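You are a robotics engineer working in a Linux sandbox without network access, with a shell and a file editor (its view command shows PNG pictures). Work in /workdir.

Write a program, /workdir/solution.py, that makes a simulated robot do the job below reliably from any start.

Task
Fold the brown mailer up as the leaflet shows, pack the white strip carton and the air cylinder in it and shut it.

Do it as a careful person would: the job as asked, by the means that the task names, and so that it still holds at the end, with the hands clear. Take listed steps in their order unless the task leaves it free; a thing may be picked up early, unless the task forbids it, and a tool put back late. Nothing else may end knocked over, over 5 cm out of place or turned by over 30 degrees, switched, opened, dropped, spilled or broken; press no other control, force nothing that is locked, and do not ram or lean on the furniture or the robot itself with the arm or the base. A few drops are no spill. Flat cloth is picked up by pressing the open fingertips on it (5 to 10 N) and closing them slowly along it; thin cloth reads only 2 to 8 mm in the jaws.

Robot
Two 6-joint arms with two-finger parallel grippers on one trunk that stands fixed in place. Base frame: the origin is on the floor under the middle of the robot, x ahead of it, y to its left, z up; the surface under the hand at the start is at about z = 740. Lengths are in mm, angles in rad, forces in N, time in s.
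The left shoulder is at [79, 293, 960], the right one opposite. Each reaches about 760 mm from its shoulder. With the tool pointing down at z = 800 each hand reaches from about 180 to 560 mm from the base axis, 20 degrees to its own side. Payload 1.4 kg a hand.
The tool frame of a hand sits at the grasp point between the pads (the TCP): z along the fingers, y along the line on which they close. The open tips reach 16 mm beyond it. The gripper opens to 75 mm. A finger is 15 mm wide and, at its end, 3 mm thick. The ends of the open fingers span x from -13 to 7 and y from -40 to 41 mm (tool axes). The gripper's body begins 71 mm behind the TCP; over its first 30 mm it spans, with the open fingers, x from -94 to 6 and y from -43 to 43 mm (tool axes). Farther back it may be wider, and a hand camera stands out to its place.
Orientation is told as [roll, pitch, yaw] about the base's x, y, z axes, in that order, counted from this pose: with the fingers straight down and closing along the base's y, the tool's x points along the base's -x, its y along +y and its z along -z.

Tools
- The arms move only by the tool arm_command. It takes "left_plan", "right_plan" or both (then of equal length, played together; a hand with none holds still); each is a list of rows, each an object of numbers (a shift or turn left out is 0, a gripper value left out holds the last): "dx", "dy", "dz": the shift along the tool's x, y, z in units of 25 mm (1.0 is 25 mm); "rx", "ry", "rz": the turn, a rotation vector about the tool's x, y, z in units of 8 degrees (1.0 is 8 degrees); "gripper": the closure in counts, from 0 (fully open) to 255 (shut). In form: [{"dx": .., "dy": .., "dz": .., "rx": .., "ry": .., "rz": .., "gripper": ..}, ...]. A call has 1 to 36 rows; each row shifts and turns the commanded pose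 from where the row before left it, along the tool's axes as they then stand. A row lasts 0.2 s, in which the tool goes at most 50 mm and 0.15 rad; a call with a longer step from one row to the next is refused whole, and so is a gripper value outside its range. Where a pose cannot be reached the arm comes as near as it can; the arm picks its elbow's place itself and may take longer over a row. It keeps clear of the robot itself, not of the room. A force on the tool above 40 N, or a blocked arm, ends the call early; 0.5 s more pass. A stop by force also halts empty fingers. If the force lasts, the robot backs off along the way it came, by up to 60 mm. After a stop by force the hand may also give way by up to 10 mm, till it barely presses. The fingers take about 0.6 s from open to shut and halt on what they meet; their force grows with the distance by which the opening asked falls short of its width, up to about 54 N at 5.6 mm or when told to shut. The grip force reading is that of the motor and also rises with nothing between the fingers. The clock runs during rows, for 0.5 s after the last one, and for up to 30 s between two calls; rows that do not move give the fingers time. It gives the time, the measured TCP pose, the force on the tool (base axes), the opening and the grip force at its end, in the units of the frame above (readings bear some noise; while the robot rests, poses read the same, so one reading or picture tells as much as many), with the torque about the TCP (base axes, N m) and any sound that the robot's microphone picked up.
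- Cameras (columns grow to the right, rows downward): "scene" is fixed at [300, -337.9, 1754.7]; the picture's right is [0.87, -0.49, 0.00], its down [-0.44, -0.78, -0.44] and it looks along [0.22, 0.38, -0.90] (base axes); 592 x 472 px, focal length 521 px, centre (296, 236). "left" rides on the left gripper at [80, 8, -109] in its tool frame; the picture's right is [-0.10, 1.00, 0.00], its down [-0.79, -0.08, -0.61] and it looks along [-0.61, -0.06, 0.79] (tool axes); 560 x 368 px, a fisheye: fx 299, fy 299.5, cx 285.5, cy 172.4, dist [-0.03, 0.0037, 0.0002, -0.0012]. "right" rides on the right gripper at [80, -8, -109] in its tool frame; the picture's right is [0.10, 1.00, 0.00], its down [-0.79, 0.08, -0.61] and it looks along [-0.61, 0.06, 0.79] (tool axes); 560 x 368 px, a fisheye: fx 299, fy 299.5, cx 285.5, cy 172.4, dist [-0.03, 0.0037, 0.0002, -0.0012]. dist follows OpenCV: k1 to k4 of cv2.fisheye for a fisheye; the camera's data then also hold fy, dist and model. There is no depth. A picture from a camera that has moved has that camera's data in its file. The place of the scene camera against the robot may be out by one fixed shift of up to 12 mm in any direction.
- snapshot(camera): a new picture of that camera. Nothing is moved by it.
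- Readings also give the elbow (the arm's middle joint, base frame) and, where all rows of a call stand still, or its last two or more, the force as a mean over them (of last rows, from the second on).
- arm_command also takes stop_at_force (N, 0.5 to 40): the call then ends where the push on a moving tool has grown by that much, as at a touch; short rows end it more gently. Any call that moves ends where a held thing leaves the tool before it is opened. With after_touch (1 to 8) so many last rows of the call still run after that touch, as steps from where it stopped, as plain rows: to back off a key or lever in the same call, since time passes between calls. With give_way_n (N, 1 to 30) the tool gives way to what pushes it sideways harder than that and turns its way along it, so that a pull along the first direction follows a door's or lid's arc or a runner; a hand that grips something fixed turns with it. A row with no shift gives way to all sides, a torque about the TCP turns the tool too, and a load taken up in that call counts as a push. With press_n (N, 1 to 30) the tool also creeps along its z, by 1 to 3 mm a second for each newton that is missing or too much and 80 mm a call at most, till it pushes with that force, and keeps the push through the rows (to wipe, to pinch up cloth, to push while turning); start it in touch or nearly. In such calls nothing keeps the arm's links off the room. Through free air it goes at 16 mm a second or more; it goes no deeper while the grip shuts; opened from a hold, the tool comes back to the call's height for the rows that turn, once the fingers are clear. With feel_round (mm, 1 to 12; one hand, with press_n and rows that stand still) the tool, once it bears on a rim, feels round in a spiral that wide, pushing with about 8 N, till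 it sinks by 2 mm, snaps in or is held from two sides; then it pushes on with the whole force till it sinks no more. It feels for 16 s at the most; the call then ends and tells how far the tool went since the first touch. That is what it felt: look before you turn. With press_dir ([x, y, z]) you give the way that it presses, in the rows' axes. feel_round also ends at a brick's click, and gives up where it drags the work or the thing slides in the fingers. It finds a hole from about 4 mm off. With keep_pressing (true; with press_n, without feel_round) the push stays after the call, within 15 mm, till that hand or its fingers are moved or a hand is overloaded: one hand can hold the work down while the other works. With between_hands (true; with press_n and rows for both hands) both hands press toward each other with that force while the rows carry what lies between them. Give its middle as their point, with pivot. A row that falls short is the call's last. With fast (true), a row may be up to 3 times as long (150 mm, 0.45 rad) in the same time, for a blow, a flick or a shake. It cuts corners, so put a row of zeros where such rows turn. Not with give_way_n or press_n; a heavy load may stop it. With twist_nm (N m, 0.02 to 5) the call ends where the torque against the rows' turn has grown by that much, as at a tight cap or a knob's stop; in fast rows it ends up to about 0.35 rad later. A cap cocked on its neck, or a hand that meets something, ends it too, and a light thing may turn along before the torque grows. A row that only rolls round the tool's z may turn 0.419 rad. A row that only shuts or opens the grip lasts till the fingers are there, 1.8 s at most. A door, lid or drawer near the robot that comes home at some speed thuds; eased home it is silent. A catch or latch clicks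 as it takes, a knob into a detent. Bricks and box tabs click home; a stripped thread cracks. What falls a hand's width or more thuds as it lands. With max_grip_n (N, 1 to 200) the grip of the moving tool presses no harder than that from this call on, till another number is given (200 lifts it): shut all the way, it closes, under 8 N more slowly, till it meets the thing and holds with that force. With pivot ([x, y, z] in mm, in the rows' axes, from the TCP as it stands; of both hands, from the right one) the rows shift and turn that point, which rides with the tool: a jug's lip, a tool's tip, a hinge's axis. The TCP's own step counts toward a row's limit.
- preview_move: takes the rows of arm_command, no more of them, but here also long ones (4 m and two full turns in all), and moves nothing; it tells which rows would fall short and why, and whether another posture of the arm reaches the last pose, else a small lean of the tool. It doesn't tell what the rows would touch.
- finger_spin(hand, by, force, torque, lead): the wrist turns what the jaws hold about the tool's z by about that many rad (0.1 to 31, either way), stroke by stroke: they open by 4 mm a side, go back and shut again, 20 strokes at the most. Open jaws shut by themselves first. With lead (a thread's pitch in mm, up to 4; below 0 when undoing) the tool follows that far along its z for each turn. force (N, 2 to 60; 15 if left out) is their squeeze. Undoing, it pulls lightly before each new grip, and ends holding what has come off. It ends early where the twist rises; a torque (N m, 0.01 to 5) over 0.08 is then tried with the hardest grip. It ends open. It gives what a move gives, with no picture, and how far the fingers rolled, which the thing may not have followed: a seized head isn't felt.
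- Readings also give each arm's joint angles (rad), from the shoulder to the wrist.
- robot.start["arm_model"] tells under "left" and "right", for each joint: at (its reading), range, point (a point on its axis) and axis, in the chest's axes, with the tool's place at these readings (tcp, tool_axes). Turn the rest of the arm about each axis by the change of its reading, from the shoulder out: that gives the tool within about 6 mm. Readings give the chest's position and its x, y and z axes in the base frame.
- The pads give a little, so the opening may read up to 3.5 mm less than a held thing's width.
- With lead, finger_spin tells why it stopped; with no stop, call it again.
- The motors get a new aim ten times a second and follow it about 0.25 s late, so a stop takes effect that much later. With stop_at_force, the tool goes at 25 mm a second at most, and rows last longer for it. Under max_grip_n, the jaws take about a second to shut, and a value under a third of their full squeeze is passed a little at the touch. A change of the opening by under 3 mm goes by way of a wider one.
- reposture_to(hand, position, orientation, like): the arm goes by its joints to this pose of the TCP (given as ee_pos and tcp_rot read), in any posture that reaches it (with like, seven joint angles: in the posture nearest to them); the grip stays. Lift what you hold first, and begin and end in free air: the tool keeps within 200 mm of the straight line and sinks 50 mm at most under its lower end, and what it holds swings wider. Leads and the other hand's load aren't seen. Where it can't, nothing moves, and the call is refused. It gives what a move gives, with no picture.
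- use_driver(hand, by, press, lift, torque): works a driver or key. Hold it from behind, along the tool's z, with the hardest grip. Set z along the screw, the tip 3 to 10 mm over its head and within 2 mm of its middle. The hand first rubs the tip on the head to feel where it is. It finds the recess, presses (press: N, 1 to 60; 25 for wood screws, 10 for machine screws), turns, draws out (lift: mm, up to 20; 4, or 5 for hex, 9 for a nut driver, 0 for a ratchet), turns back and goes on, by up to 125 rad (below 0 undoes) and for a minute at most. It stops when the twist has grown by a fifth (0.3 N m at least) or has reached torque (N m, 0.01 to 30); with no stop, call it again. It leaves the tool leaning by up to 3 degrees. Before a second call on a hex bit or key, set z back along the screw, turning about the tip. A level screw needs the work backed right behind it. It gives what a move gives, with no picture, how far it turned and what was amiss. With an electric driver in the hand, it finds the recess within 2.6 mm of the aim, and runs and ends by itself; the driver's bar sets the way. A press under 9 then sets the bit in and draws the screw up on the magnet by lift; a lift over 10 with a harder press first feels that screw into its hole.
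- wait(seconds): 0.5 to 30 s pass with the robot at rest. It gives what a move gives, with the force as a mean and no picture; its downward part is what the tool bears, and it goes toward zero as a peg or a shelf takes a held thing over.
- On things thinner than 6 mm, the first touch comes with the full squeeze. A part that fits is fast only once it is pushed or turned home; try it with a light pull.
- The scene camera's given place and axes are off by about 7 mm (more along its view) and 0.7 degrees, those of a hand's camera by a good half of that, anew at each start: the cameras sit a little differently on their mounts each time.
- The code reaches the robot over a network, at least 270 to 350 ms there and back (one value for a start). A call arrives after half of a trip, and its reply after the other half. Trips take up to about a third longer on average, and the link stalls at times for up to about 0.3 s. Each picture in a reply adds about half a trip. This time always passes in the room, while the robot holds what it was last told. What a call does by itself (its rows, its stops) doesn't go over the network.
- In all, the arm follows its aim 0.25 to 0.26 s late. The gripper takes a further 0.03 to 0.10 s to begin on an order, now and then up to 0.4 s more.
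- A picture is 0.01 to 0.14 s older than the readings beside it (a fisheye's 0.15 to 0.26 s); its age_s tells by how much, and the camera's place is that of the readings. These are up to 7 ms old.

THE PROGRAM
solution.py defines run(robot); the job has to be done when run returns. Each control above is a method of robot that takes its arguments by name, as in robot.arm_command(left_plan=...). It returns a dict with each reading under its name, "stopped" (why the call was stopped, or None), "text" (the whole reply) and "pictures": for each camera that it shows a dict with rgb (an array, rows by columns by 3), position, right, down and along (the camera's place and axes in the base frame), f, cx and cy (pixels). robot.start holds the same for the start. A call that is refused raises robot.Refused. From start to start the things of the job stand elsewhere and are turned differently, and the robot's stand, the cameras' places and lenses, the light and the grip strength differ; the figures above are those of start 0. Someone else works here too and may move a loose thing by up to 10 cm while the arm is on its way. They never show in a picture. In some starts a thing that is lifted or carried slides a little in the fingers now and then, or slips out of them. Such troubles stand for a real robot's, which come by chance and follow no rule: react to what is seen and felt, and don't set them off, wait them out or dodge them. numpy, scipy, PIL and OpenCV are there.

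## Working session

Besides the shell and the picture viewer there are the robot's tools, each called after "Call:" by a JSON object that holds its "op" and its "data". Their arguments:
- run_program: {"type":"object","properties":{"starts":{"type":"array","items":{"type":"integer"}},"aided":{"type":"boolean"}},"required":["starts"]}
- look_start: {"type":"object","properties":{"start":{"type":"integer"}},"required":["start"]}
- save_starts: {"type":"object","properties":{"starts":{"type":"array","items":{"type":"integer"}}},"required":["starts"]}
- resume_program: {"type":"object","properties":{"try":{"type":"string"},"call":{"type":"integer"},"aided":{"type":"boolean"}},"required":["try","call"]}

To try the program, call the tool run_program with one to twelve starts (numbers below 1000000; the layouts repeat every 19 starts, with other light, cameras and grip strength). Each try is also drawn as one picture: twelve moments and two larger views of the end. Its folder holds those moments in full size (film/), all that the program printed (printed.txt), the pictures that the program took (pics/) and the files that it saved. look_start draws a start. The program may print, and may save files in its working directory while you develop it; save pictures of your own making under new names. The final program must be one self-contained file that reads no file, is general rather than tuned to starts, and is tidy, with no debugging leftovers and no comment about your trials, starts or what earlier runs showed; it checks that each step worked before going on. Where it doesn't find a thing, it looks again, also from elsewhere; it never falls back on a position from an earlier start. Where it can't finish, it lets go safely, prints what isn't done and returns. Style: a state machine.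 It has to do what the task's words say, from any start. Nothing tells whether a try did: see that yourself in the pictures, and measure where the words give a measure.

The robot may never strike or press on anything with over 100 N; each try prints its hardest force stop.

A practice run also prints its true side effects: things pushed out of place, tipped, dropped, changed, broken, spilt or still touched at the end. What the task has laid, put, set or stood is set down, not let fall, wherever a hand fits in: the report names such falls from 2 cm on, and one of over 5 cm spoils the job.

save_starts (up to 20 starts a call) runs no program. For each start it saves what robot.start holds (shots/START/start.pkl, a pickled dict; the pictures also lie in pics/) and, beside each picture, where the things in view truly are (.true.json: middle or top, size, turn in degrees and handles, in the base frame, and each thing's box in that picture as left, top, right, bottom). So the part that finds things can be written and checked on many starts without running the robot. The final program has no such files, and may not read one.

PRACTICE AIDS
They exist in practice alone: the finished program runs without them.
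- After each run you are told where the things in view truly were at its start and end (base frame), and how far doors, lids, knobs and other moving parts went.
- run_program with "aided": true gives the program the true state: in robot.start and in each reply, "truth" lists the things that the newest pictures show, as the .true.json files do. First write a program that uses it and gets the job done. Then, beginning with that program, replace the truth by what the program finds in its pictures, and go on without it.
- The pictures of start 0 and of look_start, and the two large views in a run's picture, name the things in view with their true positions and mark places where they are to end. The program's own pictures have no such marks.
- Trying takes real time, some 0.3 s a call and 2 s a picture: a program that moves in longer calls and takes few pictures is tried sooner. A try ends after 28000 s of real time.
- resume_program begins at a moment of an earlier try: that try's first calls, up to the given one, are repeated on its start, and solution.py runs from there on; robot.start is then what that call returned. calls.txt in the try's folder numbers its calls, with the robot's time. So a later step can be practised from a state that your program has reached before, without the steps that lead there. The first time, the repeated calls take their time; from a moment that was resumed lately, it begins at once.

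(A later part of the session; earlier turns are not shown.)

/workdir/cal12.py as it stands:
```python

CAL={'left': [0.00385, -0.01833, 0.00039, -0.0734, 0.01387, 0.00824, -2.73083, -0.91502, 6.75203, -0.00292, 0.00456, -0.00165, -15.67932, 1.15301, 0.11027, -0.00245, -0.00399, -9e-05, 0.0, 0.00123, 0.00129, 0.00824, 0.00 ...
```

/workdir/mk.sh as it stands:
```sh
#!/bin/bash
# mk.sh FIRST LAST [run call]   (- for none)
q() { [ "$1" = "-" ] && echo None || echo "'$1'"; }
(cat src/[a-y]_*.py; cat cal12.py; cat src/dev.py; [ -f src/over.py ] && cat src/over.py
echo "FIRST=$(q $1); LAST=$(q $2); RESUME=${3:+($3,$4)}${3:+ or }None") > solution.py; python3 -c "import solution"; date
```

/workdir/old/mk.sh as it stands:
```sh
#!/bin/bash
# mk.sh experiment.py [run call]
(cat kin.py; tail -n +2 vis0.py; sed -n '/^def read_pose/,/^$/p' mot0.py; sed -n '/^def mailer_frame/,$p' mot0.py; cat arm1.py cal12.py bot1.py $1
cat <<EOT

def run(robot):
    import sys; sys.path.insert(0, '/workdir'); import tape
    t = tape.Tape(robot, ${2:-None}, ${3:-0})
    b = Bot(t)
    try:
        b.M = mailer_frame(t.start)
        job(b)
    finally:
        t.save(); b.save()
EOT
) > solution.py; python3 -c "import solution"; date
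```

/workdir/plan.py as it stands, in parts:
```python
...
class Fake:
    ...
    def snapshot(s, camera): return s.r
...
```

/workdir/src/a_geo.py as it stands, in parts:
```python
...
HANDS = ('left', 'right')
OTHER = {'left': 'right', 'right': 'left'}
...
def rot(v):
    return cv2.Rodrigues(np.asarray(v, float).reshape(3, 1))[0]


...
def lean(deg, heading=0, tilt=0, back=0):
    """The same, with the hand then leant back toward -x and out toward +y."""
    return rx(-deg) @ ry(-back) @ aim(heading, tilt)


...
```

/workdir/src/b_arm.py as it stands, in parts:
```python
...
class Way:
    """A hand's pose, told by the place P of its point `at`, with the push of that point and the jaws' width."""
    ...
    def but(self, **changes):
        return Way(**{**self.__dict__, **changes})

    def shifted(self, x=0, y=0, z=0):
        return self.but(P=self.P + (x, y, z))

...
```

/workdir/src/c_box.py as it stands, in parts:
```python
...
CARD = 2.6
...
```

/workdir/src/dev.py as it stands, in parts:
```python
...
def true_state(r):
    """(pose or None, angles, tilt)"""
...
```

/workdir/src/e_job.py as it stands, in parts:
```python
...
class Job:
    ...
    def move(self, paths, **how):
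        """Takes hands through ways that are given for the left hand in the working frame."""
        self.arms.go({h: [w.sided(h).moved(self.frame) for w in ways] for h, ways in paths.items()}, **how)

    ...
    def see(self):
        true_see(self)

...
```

Call:
{"op": "resume_program", "data": {"try": "022_start12", "call": 18, "aided": true}}

```text
start 12: the program ran to its end; ended at 317 s after 147 calls; force stops 0; side effects: spares box is still touched; picture: runs/038_start12/film.png
truly, at the start (base frame, mm): brown mailer middle [295.0, -13.0, 741.0], turned -88.0 degrees; white strip carton middle [498.0, -335.0, 750.0], turned -36.0 degrees; brown mailer inside top [299.0, -12.0, 743.0], turned -88.0 degrees; air cylinder middle [407.0, 323.0, 749.0], turned 85.0 degrees; green plug gauge middle [432.0, -528.0, 782.0], turned -90.0 degrees; red plug gauge middle [432.0, -458.0, 782.0], turned -90.0 degrees; yellow oil bottle middle [462.0, -602.0, 790.0], turned -90.0 degrees; brown mailer left outer wall middle [290.0, 122.0, 741.0], turned to -0.0 degrees (shut 90.0, open 0.0); brown mailer left wall top middle [289.0, 157.0, 741.0], turned to 0.0 degrees (shut 90.0, open 0.0); brown mailer left back ear middle [380.0, 116.0, 741.0], turned to 0.0 degrees (shut 90.0, open 0.0); brown mailer left inner wall middle [288.0, 191.0, 741.0], turned to 0.0 degrees (shut 90.0, open 0.0); brown mailer left front ear middle [202.0, 111.0, 741.0], turned to -0.0 degrees (shut 90.0, open 0.0); brown mailer back wall middle [385.0, -10.0, 741.0], turned to -0.0 degrees (shut 90.0, open 0.0); brown mailer left lid wing middle [471.0, 108.0, 741.0], turned to 0.0 degrees (shut 90.0, open 0.0); brown mailer front wall middle [204.0, -15.0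, 741.0], turned to 0.0 degrees (shut 90.0, open 0.0); brown mailer lid middle [474.0, -7.0, 741.0], turned to -0.0 degrees (shut 90.0, open 0.0)
truly, at the end (base frame, mm): brown mailer middle [335.0, -71.0, 741.0], turned 6.0 degrees; white strip carton middle [498.0, -335.0, 750.0], turned -36.0 degrees; brown mailer inside top [334.0, -67.0, 743.0], turned 6.0 degrees; air cylinder middle [407.0, 323.0, 749.0], turned 85.0 degrees; brown mailer tuck flap middle [308.0, 193.0, 742.0], turned to -0.1 degrees (shut 90.0, open 0.0); brown mailer front wall middle [344.0, -161.0, 742.0], turned to 0.0 degrees (shut 90.0, open 0.0); brown mailer lid middle [317.0, 108.0, 742.0], turned to 0.0 degrees (shut 90.0, open 0.0); brown mailer back wall middle [326.0, 19.0, 741.0], turned to 0.0 degrees (shut 90.0, open 0.0); brown mailer left outer wall middle [200.0, -84.0, 741.0], turned to 0.0 degrees (shut 90.0, open 0.0); brown mailer left front ear middle [218.0, -172.0, 742.0], turned to 0.0 degrees (shut 90.0, open 0.0); brown mailer left lid wing middle [202.0, 97.0, 742.0], turned to 0.0 degrees (shut 90.0, open 0.0); brown mailer right lid wing middle [431.0, 120.0, 742.0], turned to 0.0 degrees (shut 90.0, open 0.0); brown mailer right front ear middle [469.0, -147.0, 742.0], turned to 0.1 degrees (shut 90.0, open 0.0); brown mailer right outer wall middle [469.0, -57.0, 741.0], turned to 0.0 degrees (shut 90.0, open 0.0); brown mailer left wall top middle [166.0, -88.0, 742.0], turned to 0.1 degrees (shut 90.0, open 0.0); brown mailer left back ear middle [200.0, 5.0, 742.0], turned to 0.1 degrees (shut 90.0, open 0.0)
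truly, parts that move: brown mailer left outer wall turns from 90 (shut) to 0 (open) degrees: -0 at the start, -0 to -0 on the way, 0 at the end; brown mailer left wall top turns from 90 (shut) to 0 (open) degrees: 0 at the start, 0 to 0.1 on the way, 0.1 at the end; brown mailer left back ear turns from 90 (shut) to 0 (open) degrees: 0 at the start, 0 to 0.1 on the way, 0.1 at the end; brown mailer left inner wall turns from 90 (shut) to 0 (open) degrees: 0 at the start, 0 to 0 on the way, 0 at the end; brown mailer left front ear turns from 90 (shut) to 0 (open) degrees: -0 at the start, -0 to 0.1 on the way, 0 at the end; brown mailer back wall turns from 90 (shut) to 0 (open) degrees: -0 at the start, -0 to 1.3 on the way, 0 at the end; brown mailer left lid wing turns from 90 (shut) to 0 (open) degrees: 0 at the start, 0 to 0 on the way, 0 at the end; brown mailer front wall turns from 90 (shut) to 0 (open) degrees: 0 at the start, 0 to 3 on the way, 0 at the end
w71
124 <lambda>:0 r(-120,-20,1)d(2,-0,-1)F(-10,5,3)w71 M(335,-71,95.8) F=2
125 <lambda>:0 r(-115,-20,2)d(-4,-1,1)F(-3,2,4)w71 M(335,-71,95.8 t0 z1) F=3
126 trial:10 #16 scene
127 <lambda>:0 r(-110,-20,6)d(2,-0,3)F(0,0,0)w0 M(335,-71,95.8) F=1
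128 <lambda>:0 r(-110,-20,25)d(0,1,-4)F(0,3,1)w0
129 <lambda>:0 r(-135,-20,15)d(0,1,-3)F(1,2,0)w54
130 <lambda>:0 r(-123,-20,1)d(3,-2,-0)F(-5,-1,0)w54
131 <lambda>:0 r(-120,-20,1)d(1,-2,-1)F(-6,-1,0)w54
132 <lambda>:0 r(-115,-20,2)d(-5,-3,0)F(-4,5,6)w54 F=1
133 trial:10 #17 scene
134 <lambda>:0 r(-110,-20,6)d(3,-2,2)F(-1,0,2)w0
135 <lambda>:0 r(-110,-20,25)d(0,2,-5)F(-1,1,-1)w0 M(335,-71,96.0)
136 probe:13 l(42,-27,43)d(2,1,-4)F(-1,-2,-1)w0 M(335,-71,95.8 t0 z1)
137 probe:4 l(200,20,130)d(1,-3,1)F(-2,-3,0)w0 r(-200,20,130)d(2,1,-4)F(-0,-4,-1)w0 M(335,-71,96.0 t0 z1)
138 probe:5 r(-20,15,17)d(3,-2,1)F(-0,-0,1)w0 M(335,-71,95.8 t0 z1)
139 probe:6 r(-20,15,3)d(-0,0,-4)F(-4,3,18)w0 M(335,-71,95.8)
140 true_see:1 #18 scene
   see M(335,-71,95.8)
141 <lambda>:0 l(308,0,14)d(0,1,2)F(-1,-1,2)w54
142 <lambda>:0 l(296,0,0)d(-4,-1,0)F(6,2,1)w55
143 <lambda>:0 l(293,0,0)d(-41,-7,14)F(1,1,0)w54
144 <lambda>:0 l(288,0,1)d(-6,4,5)F(-1,0,1)w54
145 trial:10 #19 scene M(335,-71,95.6)
146 <lambda>:0 l(281,0,6)d(-2,-0,1)F(1,2,1)w0
147 <lambda>:0 l(281,0,25)d(-1,1,-1)F(-1,3,0)w0
148 <lambda>:0 l(308,0,14)d(-1,-1,1)F(1,0,1)w54
149 <lambda>:0 l(296,-0,0)d(-4,-1,0)F(7,1,3)w54
150 <lambda>:0 l(293,-0,3)d(-44,-9,15)F(0,1,1)w54
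151 <lambda>:0 l(288,-0,1)d(-8,5,4)F(-1,0,2)w54
152 trial:10 #20 scene
153 <lambda>:0 l(281,-0,6)d(0,-3,1)F(-1,-1,2)w0
154 <lambda>:0 l(281,-0,25)d(1,0,-3)F(0,0,-1)w0
155 <lambda>:0 l(308,0,14)d(0,-1,-0)F(1,1,-1)w70 M(335,-71,95.8)
156 <lambda>:0 l(296,-0,0)d(-5,-4,0)F(7,1,1)w71
157 <lambda>:0 l(293,-0,0)d(-5,0,1)F(10,0,-0)w71 M(335,-71,95.6) lid=1
158 <lambda>:0 l(288,-0,1)d(-4,0,2)F(-1,-0,1)w70 B=1
159 trial:10 #21 scene
160 <lambda>:0 l(281,-0,6)d(-3,-3,1)F(1,-1,1)w0 lid=0
161 <lambda>:0 l(281,-0,25)d(-1,1,-2)F(-0,0,-1)w0
162 <lambda>:0 l(308,0,14)d(-2,1,-1)F(-1,-1,-0)w54 M(335,-71,95.8)
163 <lambda>:0 l(296,-0,0)d(-4,-3,1)F(6,-0,2)w55
164 <lambda>:0 l(293,-0,0)d(-26,-5,8)F(1,1,-1)w54
165 <lambda>:0 l(288,-0,1)d(-12,-0,8)F(-1,-1,0)w54 left hand out of reach, approached as far as the arm can: row 5 (row 5: the arm would meet the robot's body; short by 2.0 mm and 0.052 rad)
ERROR Trouble('a move was cut short (out of reach)') [('run', 820), ('probe', 850), ('trial', 834), ('<lambda>', 830), ('move', 449), ('go', 354)]
```

```bash
cd /workdir; grep -v "trial:" runs/038_start12/printed.txt | cut -c1-120 | sed 's/<lambda>:0 //' | grep -v "w0" | grep -v ",1[2-6])d" | head -50
```

```text
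19 true_see:1 #0 scene M(334,-70,95.8 t0 z1)
   see M(334,-70,95.8)
== 19 probe t=33
23 true_see:1 #1 scene
   see M(334,-70,95.9)
25 r(-124,-20,-1)d(4,1,1)F(-5,-1,0)w55
26 r(-121,-20,-1)d(3,-3,2)F(-9,1,-3)w55 F=1
27 r(-116,-20,0)d(-5,-3,2)F(-3,2,2)w55
32 r(-124,-20,-1)d(4,-2,1)F(-6,-3,2)w55
33 r(-121,-20,2)d(3,0,-1)F(-9,2,1)w55
34 r(-116,-20,0)d(9,6,4)F(2,2,2)w54
39 r(-124,-20,-1)d(5,-3,-0)F(-7,4,2)w71
40 r(-121,-20,-1)d(3,-4,0)F(-9,1,0)w71
41 r(-116,-20,0)d(-4,-4,2)F(-3,1,1)w70 F=1
46 r(-124,-20,-1)d(4,1,1)F(-6,4,3)w55
47 r(-121,-20,-1)d(2,-1,1)F(-6,0,-0)w55
48 r(-116,-20,0)d(-5,-3,2)F(-1,1,1)w55 F=1
53 r(-125,-20,-0)d(5,-3,0)F(-6,2,4)w55
54 r(-122,-20,-0)d(43,-0,9)F(-1,0,-0)w54
55 r(-117,-20,1)d(9,5,4)F(1,-0,1)w54
60 r(-125,-20,-0)d(4,-2,0)F(-7,2,3)w54
61 r(-122,-20,3)d(44,-3,12)F(1,0,-1)w54
62 r(-117,-20,1)d(8,4,4)F(1,2,1)w54
67 r(-125,-20,-0)d(5,-2,-0)F(-5,2,1)w70
68 r(-122,-20,-0)d(4,-2,0)F(-9,0,0)w71 F=2
69 r(-117,-20,1)d(-2,-2,2)F(-3,4,7)w70 M(334,-71,95.9 t0 z1) F=3
74 r(-125,-20,-0)d(3,-2,0)F(-6,4,2)w55
75 r(-122,-20,-0)d(3,-2,1)F(-5,-0,0)w55
76 r(-117,-20,1)d(-3,-4,1)F(-3,2,3)w54 F=1
81 r(-125,-20,-0)d(4,-1,0)F(-5,3,2)w54
82 r(-122,-20,-0)d(3,-1,0)F(-7,-1,2)w54
83 r(-117,-20,1)d(-3,-2,1)F(-4,3,3)w54 F=1
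88 r(-125,-20,-0)d(4,-0,1)F(-6,-1,-1)w55
89 r(-122,-20,3)d(45,-0,12)F(-1,1,-2)w54
90 r(-117,-20,1)d(9,4,5)F(0,-0,2)w54
95 r(-125,-20,-0)d(5,-1,0)F(-5,1,2)w71
96 r(-122,-20,-0)d(4,-2,0)F(-10,2,-0)w71
97 r(-117,-20,1)d(-4,-2,2)F(-2,1,2)w70 F=1
102 r(-125,-20,-0)d(4,-1,1)F(-6,-2,-1)w55 M(335,-71,96.0)
103 r(-122,-20,-0)d(3,-3,2)F(-6,-3,-0)w55 F=1
104 r(-117,-20,1)d(-4,-5,1)F(-4,-0,5)w54
109 r(-123,-20,1)d(3,-3,-0)F(-7,1,0)w55 M(335,-71,95.8)
110 r(-120,-20,1)d(43,1,9)F(1,3,1)w54
111 r(-115,-20,2)d(8,5,4)F(2,2,1)w54
116 r(-123,-20,1)d(3,-1,-1)F(-6,2,3)w54
117 r(-120,-20,4)d(45,-1,11)F(-2,4,0)w54
118 r(-115,-20,2)d(10,6,3)F(0,2,3)w54
123 r(-123,-20,1)d(3,-1,-0)F(-5,-0,-0)w71
124 r(-120,-20,1)d(2,-0,-1)F(-10,5,3)w71 M(335,-71,95.8) F=2
125 r(-115,-20,2)d(-4,-1,1)F(-3,2,4)w71 M(335,-71,95.8 t0 z1) F=3
```

```bash
cd /workdir; cat > src/over.py <<'E'
def trial(self, hand, v, x, y, E):
    w, lam, f, n, dn = [(70, 8, 8, 0, 2), (70, 8, 8, 1, 2), (70, 8, 8, 0, 10), (54, 13, 8, 1, 3), (70, 8, 5, 1, 3)][v]
    at = (0, w / 2, 16)
    def way(dy, z, out, *push):
        return Way((x, y + dy + E[0], z + E[1]), rot(E[2:]) @ lean(out, 0, 0), at, (0, *push), w)
    m = lambda *w, **k: self.move({hand: list(w)}, **k)
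    m(way(12, 14, lam, 0, 0))
    m(way(8, 0, lam, 0, -2), way(0, 0, lam, -3, -2), step=4)
    pre = [way(0, 0, lam, -f, -1), way(0, 7, lam, -f, 1), way(2, 7, lam, 0, 0), way(3, 0, lam, 0, -2), way(0, 0, lam, -3, -2)] * n
    m(*pre, way(0, 0, lam, -4, -dn), way(0, 0, lam, -f, -2), way(0, 6, lam + 3, -f, 1), way(0, 7, 30, -f + 1, 1), way(-1, 7, 45, -4, 1), way(-3, 6, 57, -2, 1), turn=.13, step=4)
    M, A, tl = true_state(self.arms.robot.snapshot(camera='scene'))
    m(way(18, 5, 45, 0, 0), Way((x, y + 5, 40), lean(10), width=0), Way((x, y - 12, 25), lean(10)), Way((x, y - 12, 6), lean(10)))
    m(Way((x, y - 12, 2), lean(10), push=(0, 0, -4)), Way((x, y - 12, 2), lean(10), push=(0, 0, -4)), Way((x, y - 12, 25), lean(10)), step=8)
    return A.get('front', -9) * 1.08 + 2 * (tl[0] if tl else 0) if hand == 'right' else A.get('back', -9) * 4.1 + A.get('lid', 0) * 3 + A.get('flap', 0)
def probe(self):
    rng = np.random.default_rng(2); res = []
    for hand, x, y in (('right', 24, 121.5), ('left', 0, 293)):
        hold = Way((-15, 20, CARD), lean(55), (0, 3, 16), width=0) if hand == 'left' else Way((27, 42, CARD), lean(20), width=0)
        self.move({h: [Way((-20, 200, 130), lean(20, 0, 5), width=0)] for h in HANDS})
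        self.move({OTHER[hand]: [hold.shifted(y=40, z=60), hold.shifted(z=14)]}, rest=1)
        self.move({OTHER[hand]: [hold, hold.but(push=(0, 0, -17)), hold.but(push=(0, -2, -17))]}, step=5)
        self.see()
        for k in range(3 if hand == 'right' else 1):
            E = np.r_[rng.normal(0, [1.5, 1]), rng.normal(0, .025, 3)]
            for v in range(5):
                res.append((hand, v, trial(self, hand, v, x, y, E)))
                self.box = true_state(self.arms.robot.log[-3][1])[0]
        self.move({OTHER[hand]: [hold, hold.shifted(z=40)]})
    for v in range(5): print(v, [round(r[2], 1) for r in res if r[1] == v])
Job.probe = probe
E
./mk.sh probe - 22 18
```

```text
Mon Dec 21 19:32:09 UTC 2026
```

Call:
{"op": "resume_program", "data": {"try": "022_start12", "call": 18, "aided": true}}

```text
start 12: the program ran to its end; ended at 322 s after 131 calls; force stops 0; side effects: none; picture: runs/039_start12/film.png
truly, at the start (base frame, mm): brown mailer middle [295.0, -13.0, 741.0], turned -88.0 degrees; white strip carton middle [498.0, -335.0, 750.0], turned -36.0 degrees; brown mailer inside top [299.0, -12.0, 743.0], turned -88.0 degrees; air cylinder middle [407.0, 323.0, 749.0], turned 85.0 degrees; green plug gauge middle [432.0, -528.0, 782.0], turned -90.0 degrees; red plug gauge middle [432.0, -458.0, 782.0], turned -90.0 degrees; yellow oil bottle middle [462.0, -602.0, 790.0], turned -90.0 degrees; brown mailer left outer wall middle [290.0, 122.0, 741.0], turned to -0.0 degrees (shut 90.0, open 0.0); brown mailer left wall top middle [289.0, 157.0, 741.0], turned to 0.0 degrees (shut 90.0, open 0.0); brown mailer left back ear middle [380.0, 116.0, 741.0], turned to 0.0 degrees (shut 90.0, open 0.0); brown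 mailer left inner wall middle [288.0, 191.0, 741.0], turned to 0.0 degrees (shut 90.0, open 0.0); brown mailer left front ear middle [202.0, 111.0, 741.0], turned to -0.0 degrees (shut 90.0, open 0.0); brown mailer back wall middle [385.0, -10.0, 741.0], turned to -0.0 degrees (shut 90.0, open 0.0); brown mailer left lid wing middle [471.0, 108.0, 741.0], turned to 0.0 degrees (shut 90.0, open 0.0); brown mailer front wall middle [204.0, -15.0, 741.0], turned to 0.0 degrees (shut 90.0, open 0.0); brown mailer lid middle [474.0, -7.0, 741.0], turned to -0.0 degrees (shut 90.0, open 0.0)
truly, at the end (base frame, mm): brown mailer middle [335.0, -70.0, 741.0], turned 6.0 degrees; white strip carton middle [498.0, -335.0, 750.0], turned -36.0 degrees; brown mailer inside top [334.0, -66.0, 743.0], turned 6.0 degrees; air cylinder middle [407.0, 323.0, 749.0], turned 85.0 degrees; brown mailer tuck flap middle [308.0, 193.0, 742.0], turned to -0.0 degrees (shut 90.0, open 0.0); brown mailer front wall middle [344.0, -160.0, 742.0], turned to 0.1 degrees (shut 90.0, open 0.0); brown mailer lid middle [317.0, 108.0, 742.0], turned to 0.0 degrees (shut 90.0, open 0.0); brown mailer left outer wall middle [200.0, -84.0, 742.0], turned to 0.0 degrees (shut 90.0, open 0.0); brown mailer left front ear middle [218.0, -172.0, 742.0], turned to 0.0 degrees (shut 90.0, open 0.0); brown mailer back wall middle [326.0, 20.0, 741.0], turned to -0.0 degrees (shut 90.0, open 0.0); brown mailer left lid wing middle [202.0, 97.0, 742.0], turned to 0.0 degrees (shut 90.0, open 0.0); brown mailer right lid wing middle [431.0, 120.0, 742.0], turned to 0.0 degrees (shut 90.0, open 0.0); brown mailer left wall top middle [166.0, -87.0, 742.0], turned to 0.1 degrees (shut 90.0, open 0.0); brown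 mailer right front ear middle [469.0, -147.0, 742.0], turned to 0.1 degrees (shut 90.0, open 0.0); brown mailer right outer wall middle [469.0, -57.0, 742.0], turned to 0.1 degrees (shut 90.0, open 0.0); brown mailer left back ear middle [200.0, 6.0, 742.0], turned to 0.1 degrees (shut 90.0, open 0.0)
truly, parts that move: brown mailer left outer wall turns from 90 (shut) to 0 (open) degrees: -0 at the start, -0 to -0 on the way, 0 at the end; brown mailer left wall top turns from 90 (shut) to 0 (open) degrees: 0 at the start, 0 to 0.1 on the way, 0.1 at the end; brown mailer left back ear turns from 90 (shut) to 0 (open) degrees: 0 at the start, 0 to 0.1 on the way, 0.1 at the end; brown mailer left inner wall turns from 90 (shut) to 0 (open) degrees: 0 at the start, 0 to 0 on the way, 0 at the end; brown mailer left front ear turns from 90 (shut) to 0 (open) degrees: -0 at the start, -0 to 0.1 on the way, 0 at the end; brown mailer back wall turns from 90 (shut) to 0 (open) degrees: -0 at the start, -0 to 0.8 on the way, -0 at the end; brown mailer left lid wing turns from 90 (shut) to 0 (open) degrees: 0 at the start, 0 to 0 on the way, 0 at the end; brown mailer front wall turns from 90 (shut) to 0 (open) degrees: 0 at the start, 0 to 5.6 on the way, 0.1 at the end
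3 <lambda>:0 r(-123,-24,-0)d(3,-2,1)F(-3,2,2)w55
104 <lambda>:0 r(-120,-24,6)d(1,0,1)F(-1,1,-1)w54 M(335,-71,95.6 t0 z1) B=0 F=5
105 trial:10 #15 scene
106 <lambda>:0 r(-110,-24,6)d(-2,-0,2)F(-0,2,2)w0 M(335,-71,95.6) F=1
107 <lambda>:0 r(-110,-24,25)d(-4,3,-4)F(0,3,0)w0
108 <lambda>:0 r(-135,-24,14)d(-3,1,-2)F(1,2,0)w70
109 <lambda>:0 r(-123,-24,-0)d(3,1,0)F(-4,-0,1)w70 M(335,-71,95.8)
110 <lambda>:0 r(-120,-24,6)d(0,1,1)F(-2,-3,-2)w70 M(335,-71,95.6 t1 z1) B=0 F=5
111 trial:10 #16 scene
112 <lambda>:0 r(-110,-24,6)d(-0,3,2)F(-1,-1,1)w0 M(335,-71,95.8) F=1
113 <lambda>:0 r(-110,-24,25)d(-2,3,-2)F(-1,4,1)w0
114 probe:13 l(42,-27,43)d(2,-0,-3)F(0,-1,-0)w0 M(335,-71,95.9 t0 z1)
115 probe:4 l(200,20,130)d(-2,-4,-3)F(-1,-2,0)w0 r(-200,20,130)d(-1,2,-3)F(0,-1,-1)w0
116 probe:5 r(-20,15,17)d(-1,1,-1)F(-0,-2,-0)w0
117 probe:6 r(-20,15,3)d(-4,3,-4)F(-4,2,16)w0 M(335,-71,95.7)
118 true_see:1 #17 scene
   see M(335,-71,95.7)
119 <lambda>:0 l(305,0,15)d(-1,2,0)F(2,3,1)w70 M(335,-71,95.5)
120 <lambda>:0 l(293,0,1)d(-2,-1,-1)F(6,3,2)w71
121 <lambda>:0 l(290,0,7)d(2,-2,-0)F(3,1,0)w70 lid=1
122 trial:10 #18 scene
123 <lambda>:0 l(281,0,6)d(0,-2,1)F(0,-1,1)w0 M(335,-71,95.6)
124 <lambda>:0 l(281,0,25)d(1,1,-1)F(1,3,-0)w0
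125 <lambda>:0 l(305,0,15)d(0,-0,1)F(1,1,0)w70
126 <lambda>:0 l(293,0,1)d(-2,-2,-0)F(4,-2,2)w71
127 <lambda>:0 l(290,0,7)d(2,-2,1)F(1,2,1)w71 B=0 lid=1
128 trial:10 #19 scene
129 <lambda>:0 l(281,0,6)d(-2,0,2)F(2,1,1)w0
130 <lambda>:0 l(281,0,25)d(1,1,-2)F(-1,1,-1)w0
131 <lambda>:0 l(305,0,15)d(1,-0,-0)F(1,0,0)w70
132 <lambda>:0 l(293,-0,1)d(-2,-2,-1)F(4,1,1)w70
133 <lambda>:0 l(290,-0,7)d(2,-3,2)F(2,-0,0)w70 B=1 lid=1
134 trial:10 #20 scene
135 <lambda>:0 l(281,-0,6)d(1,1,0)F(-0,0,2)w0
136 <lambda>:0 l(281,-0,25)d(3,1,-2)F(-0,0,-3)w0
137 <lambda>:0 l(305,0,15)d(-0,-2,2)F(-1,-2,0)w53
138 <lambda>:0 l(293,-0,1)d(-2,-4,-0)F(4,-2,2)w54
139 <lambda>:0 l(290,-0,7)d(2,-3,1)F(3,2,1)w54 B=1 lid=1
140 trial:10 #21 scene
141 <lambda>:0 l(281,-0,6)d(-0,-4,3)F(-0,-1,0)w0
142 <lambda>:0 l(281,-0,25)d(-0,0,-1)F(1,-0,-1)w0
143 <lambda>:0 l(305,0,15)d(-0,-0,1)F(1,1,-0)w70
144 <lambda>:0 l(293,-0,1)d(-2,-4,-0)F(3,-1,-0)w70
145 <lambda>:0 l(290,-0,7)d(3,-4,1)F(1,1,1)w70 B=0 lid=1
146 trial:10 #22 scene
147 <lambda>:0 l(281,-0,6)d(1,-1,2)F(-0,-1,0)w0
148 <lambda>:0 l(281,-0,25)d(1,1,-3)F(1,0,-1)w0
149 probe:13 r(-20,15,43)d(0,3,-1)F(-0,-0,-0)w0 M(335,-70,95.7)
0 [0.8, 0.3, 0.4, 4.8]
1 [5.8, 0.4, 5.6, 6.0]
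2 [0.4, 0.3, 0.3, 6.7]
3 [5.8, 7.8, 5.8, 6.7]
4 [5.5, 8.0, 7.8, 5.6]
```

```bash
cd /workdir; grep -B1 "trial:" runs/039_start12/printed.txt | grep lambda | cut -c1-120 | sed 's/<lambda>:0 //'
```

```text
26 r(-119,-24,5)d(9,0,8)F(1,2,0)w70 F=1
32 r(-119,-24,5)d(-0,-1,0)F(0,2,0)w70 M(334,-70,95.9 t0 z1) F=5
38 r(-119,-24,5)d(9,2,8)F(2,3,2)w70
44 r(-119,-24,5)d(-0,-1,0)F(-1,2,-0)w54 M(334,-71,95.9 t0 z1) F=5
50 r(-119,-24,5)d(-0,1,-0)F(1,2,-1)w70 M(334,-71,95.9 t0 z1) F=5
56 r(-120,-24,6)d(7,2,8)F(1,3,1)w70
62 r(-120,-24,6)d(9,1,7)F(1,2,1)w70
68 r(-120,-24,6)d(8,2,9)F(3,4,2)w70 M(335,-71,95.9)
74 r(-120,-24,6)d(0,-1,1)F(-1,0,-0)w54 M(335,-71,95.8 t1 z1) B=1 F=5
80 r(-120,-24,6)d(1,-1,2)F(1,1,-1)w70 M(335,-71,95.8 t1 z1) B=1 F=6
86 r(-120,-24,6)d(9,2,7)F(1,1,1)w70
92 r(-120,-24,6)d(1,0,0)F(0,1,-2)w70 M(335,-71,95.6 t0 z1) F=5
98 r(-120,-24,6)d(9,4,9)F(1,1,1)w70
104 r(-120,-24,6)d(1,0,1)F(-1,1,-1)w54 M(335,-71,95.6 t0 z1) B=0 F=5
110 r(-120,-24,6)d(0,1,1)F(-2,-3,-2)w70 M(335,-71,95.6 t1 z1) B=0 F=5
121 l(290,0,7)d(2,-2,-0)F(3,1,0)w70 lid=1
127 l(290,0,7)d(2,-2,1)F(1,2,1)w71 B=0 lid=1
133 l(290,-0,7)d(2,-3,2)F(2,-0,0)w70 B=1 lid=1
139 l(290,-0,7)d(2,-3,1)F(3,2,1)w54 B=1 lid=1
145 l(290,-0,7)d(3,-4,1)F(1,1,1)w70 B=0 lid=1
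```

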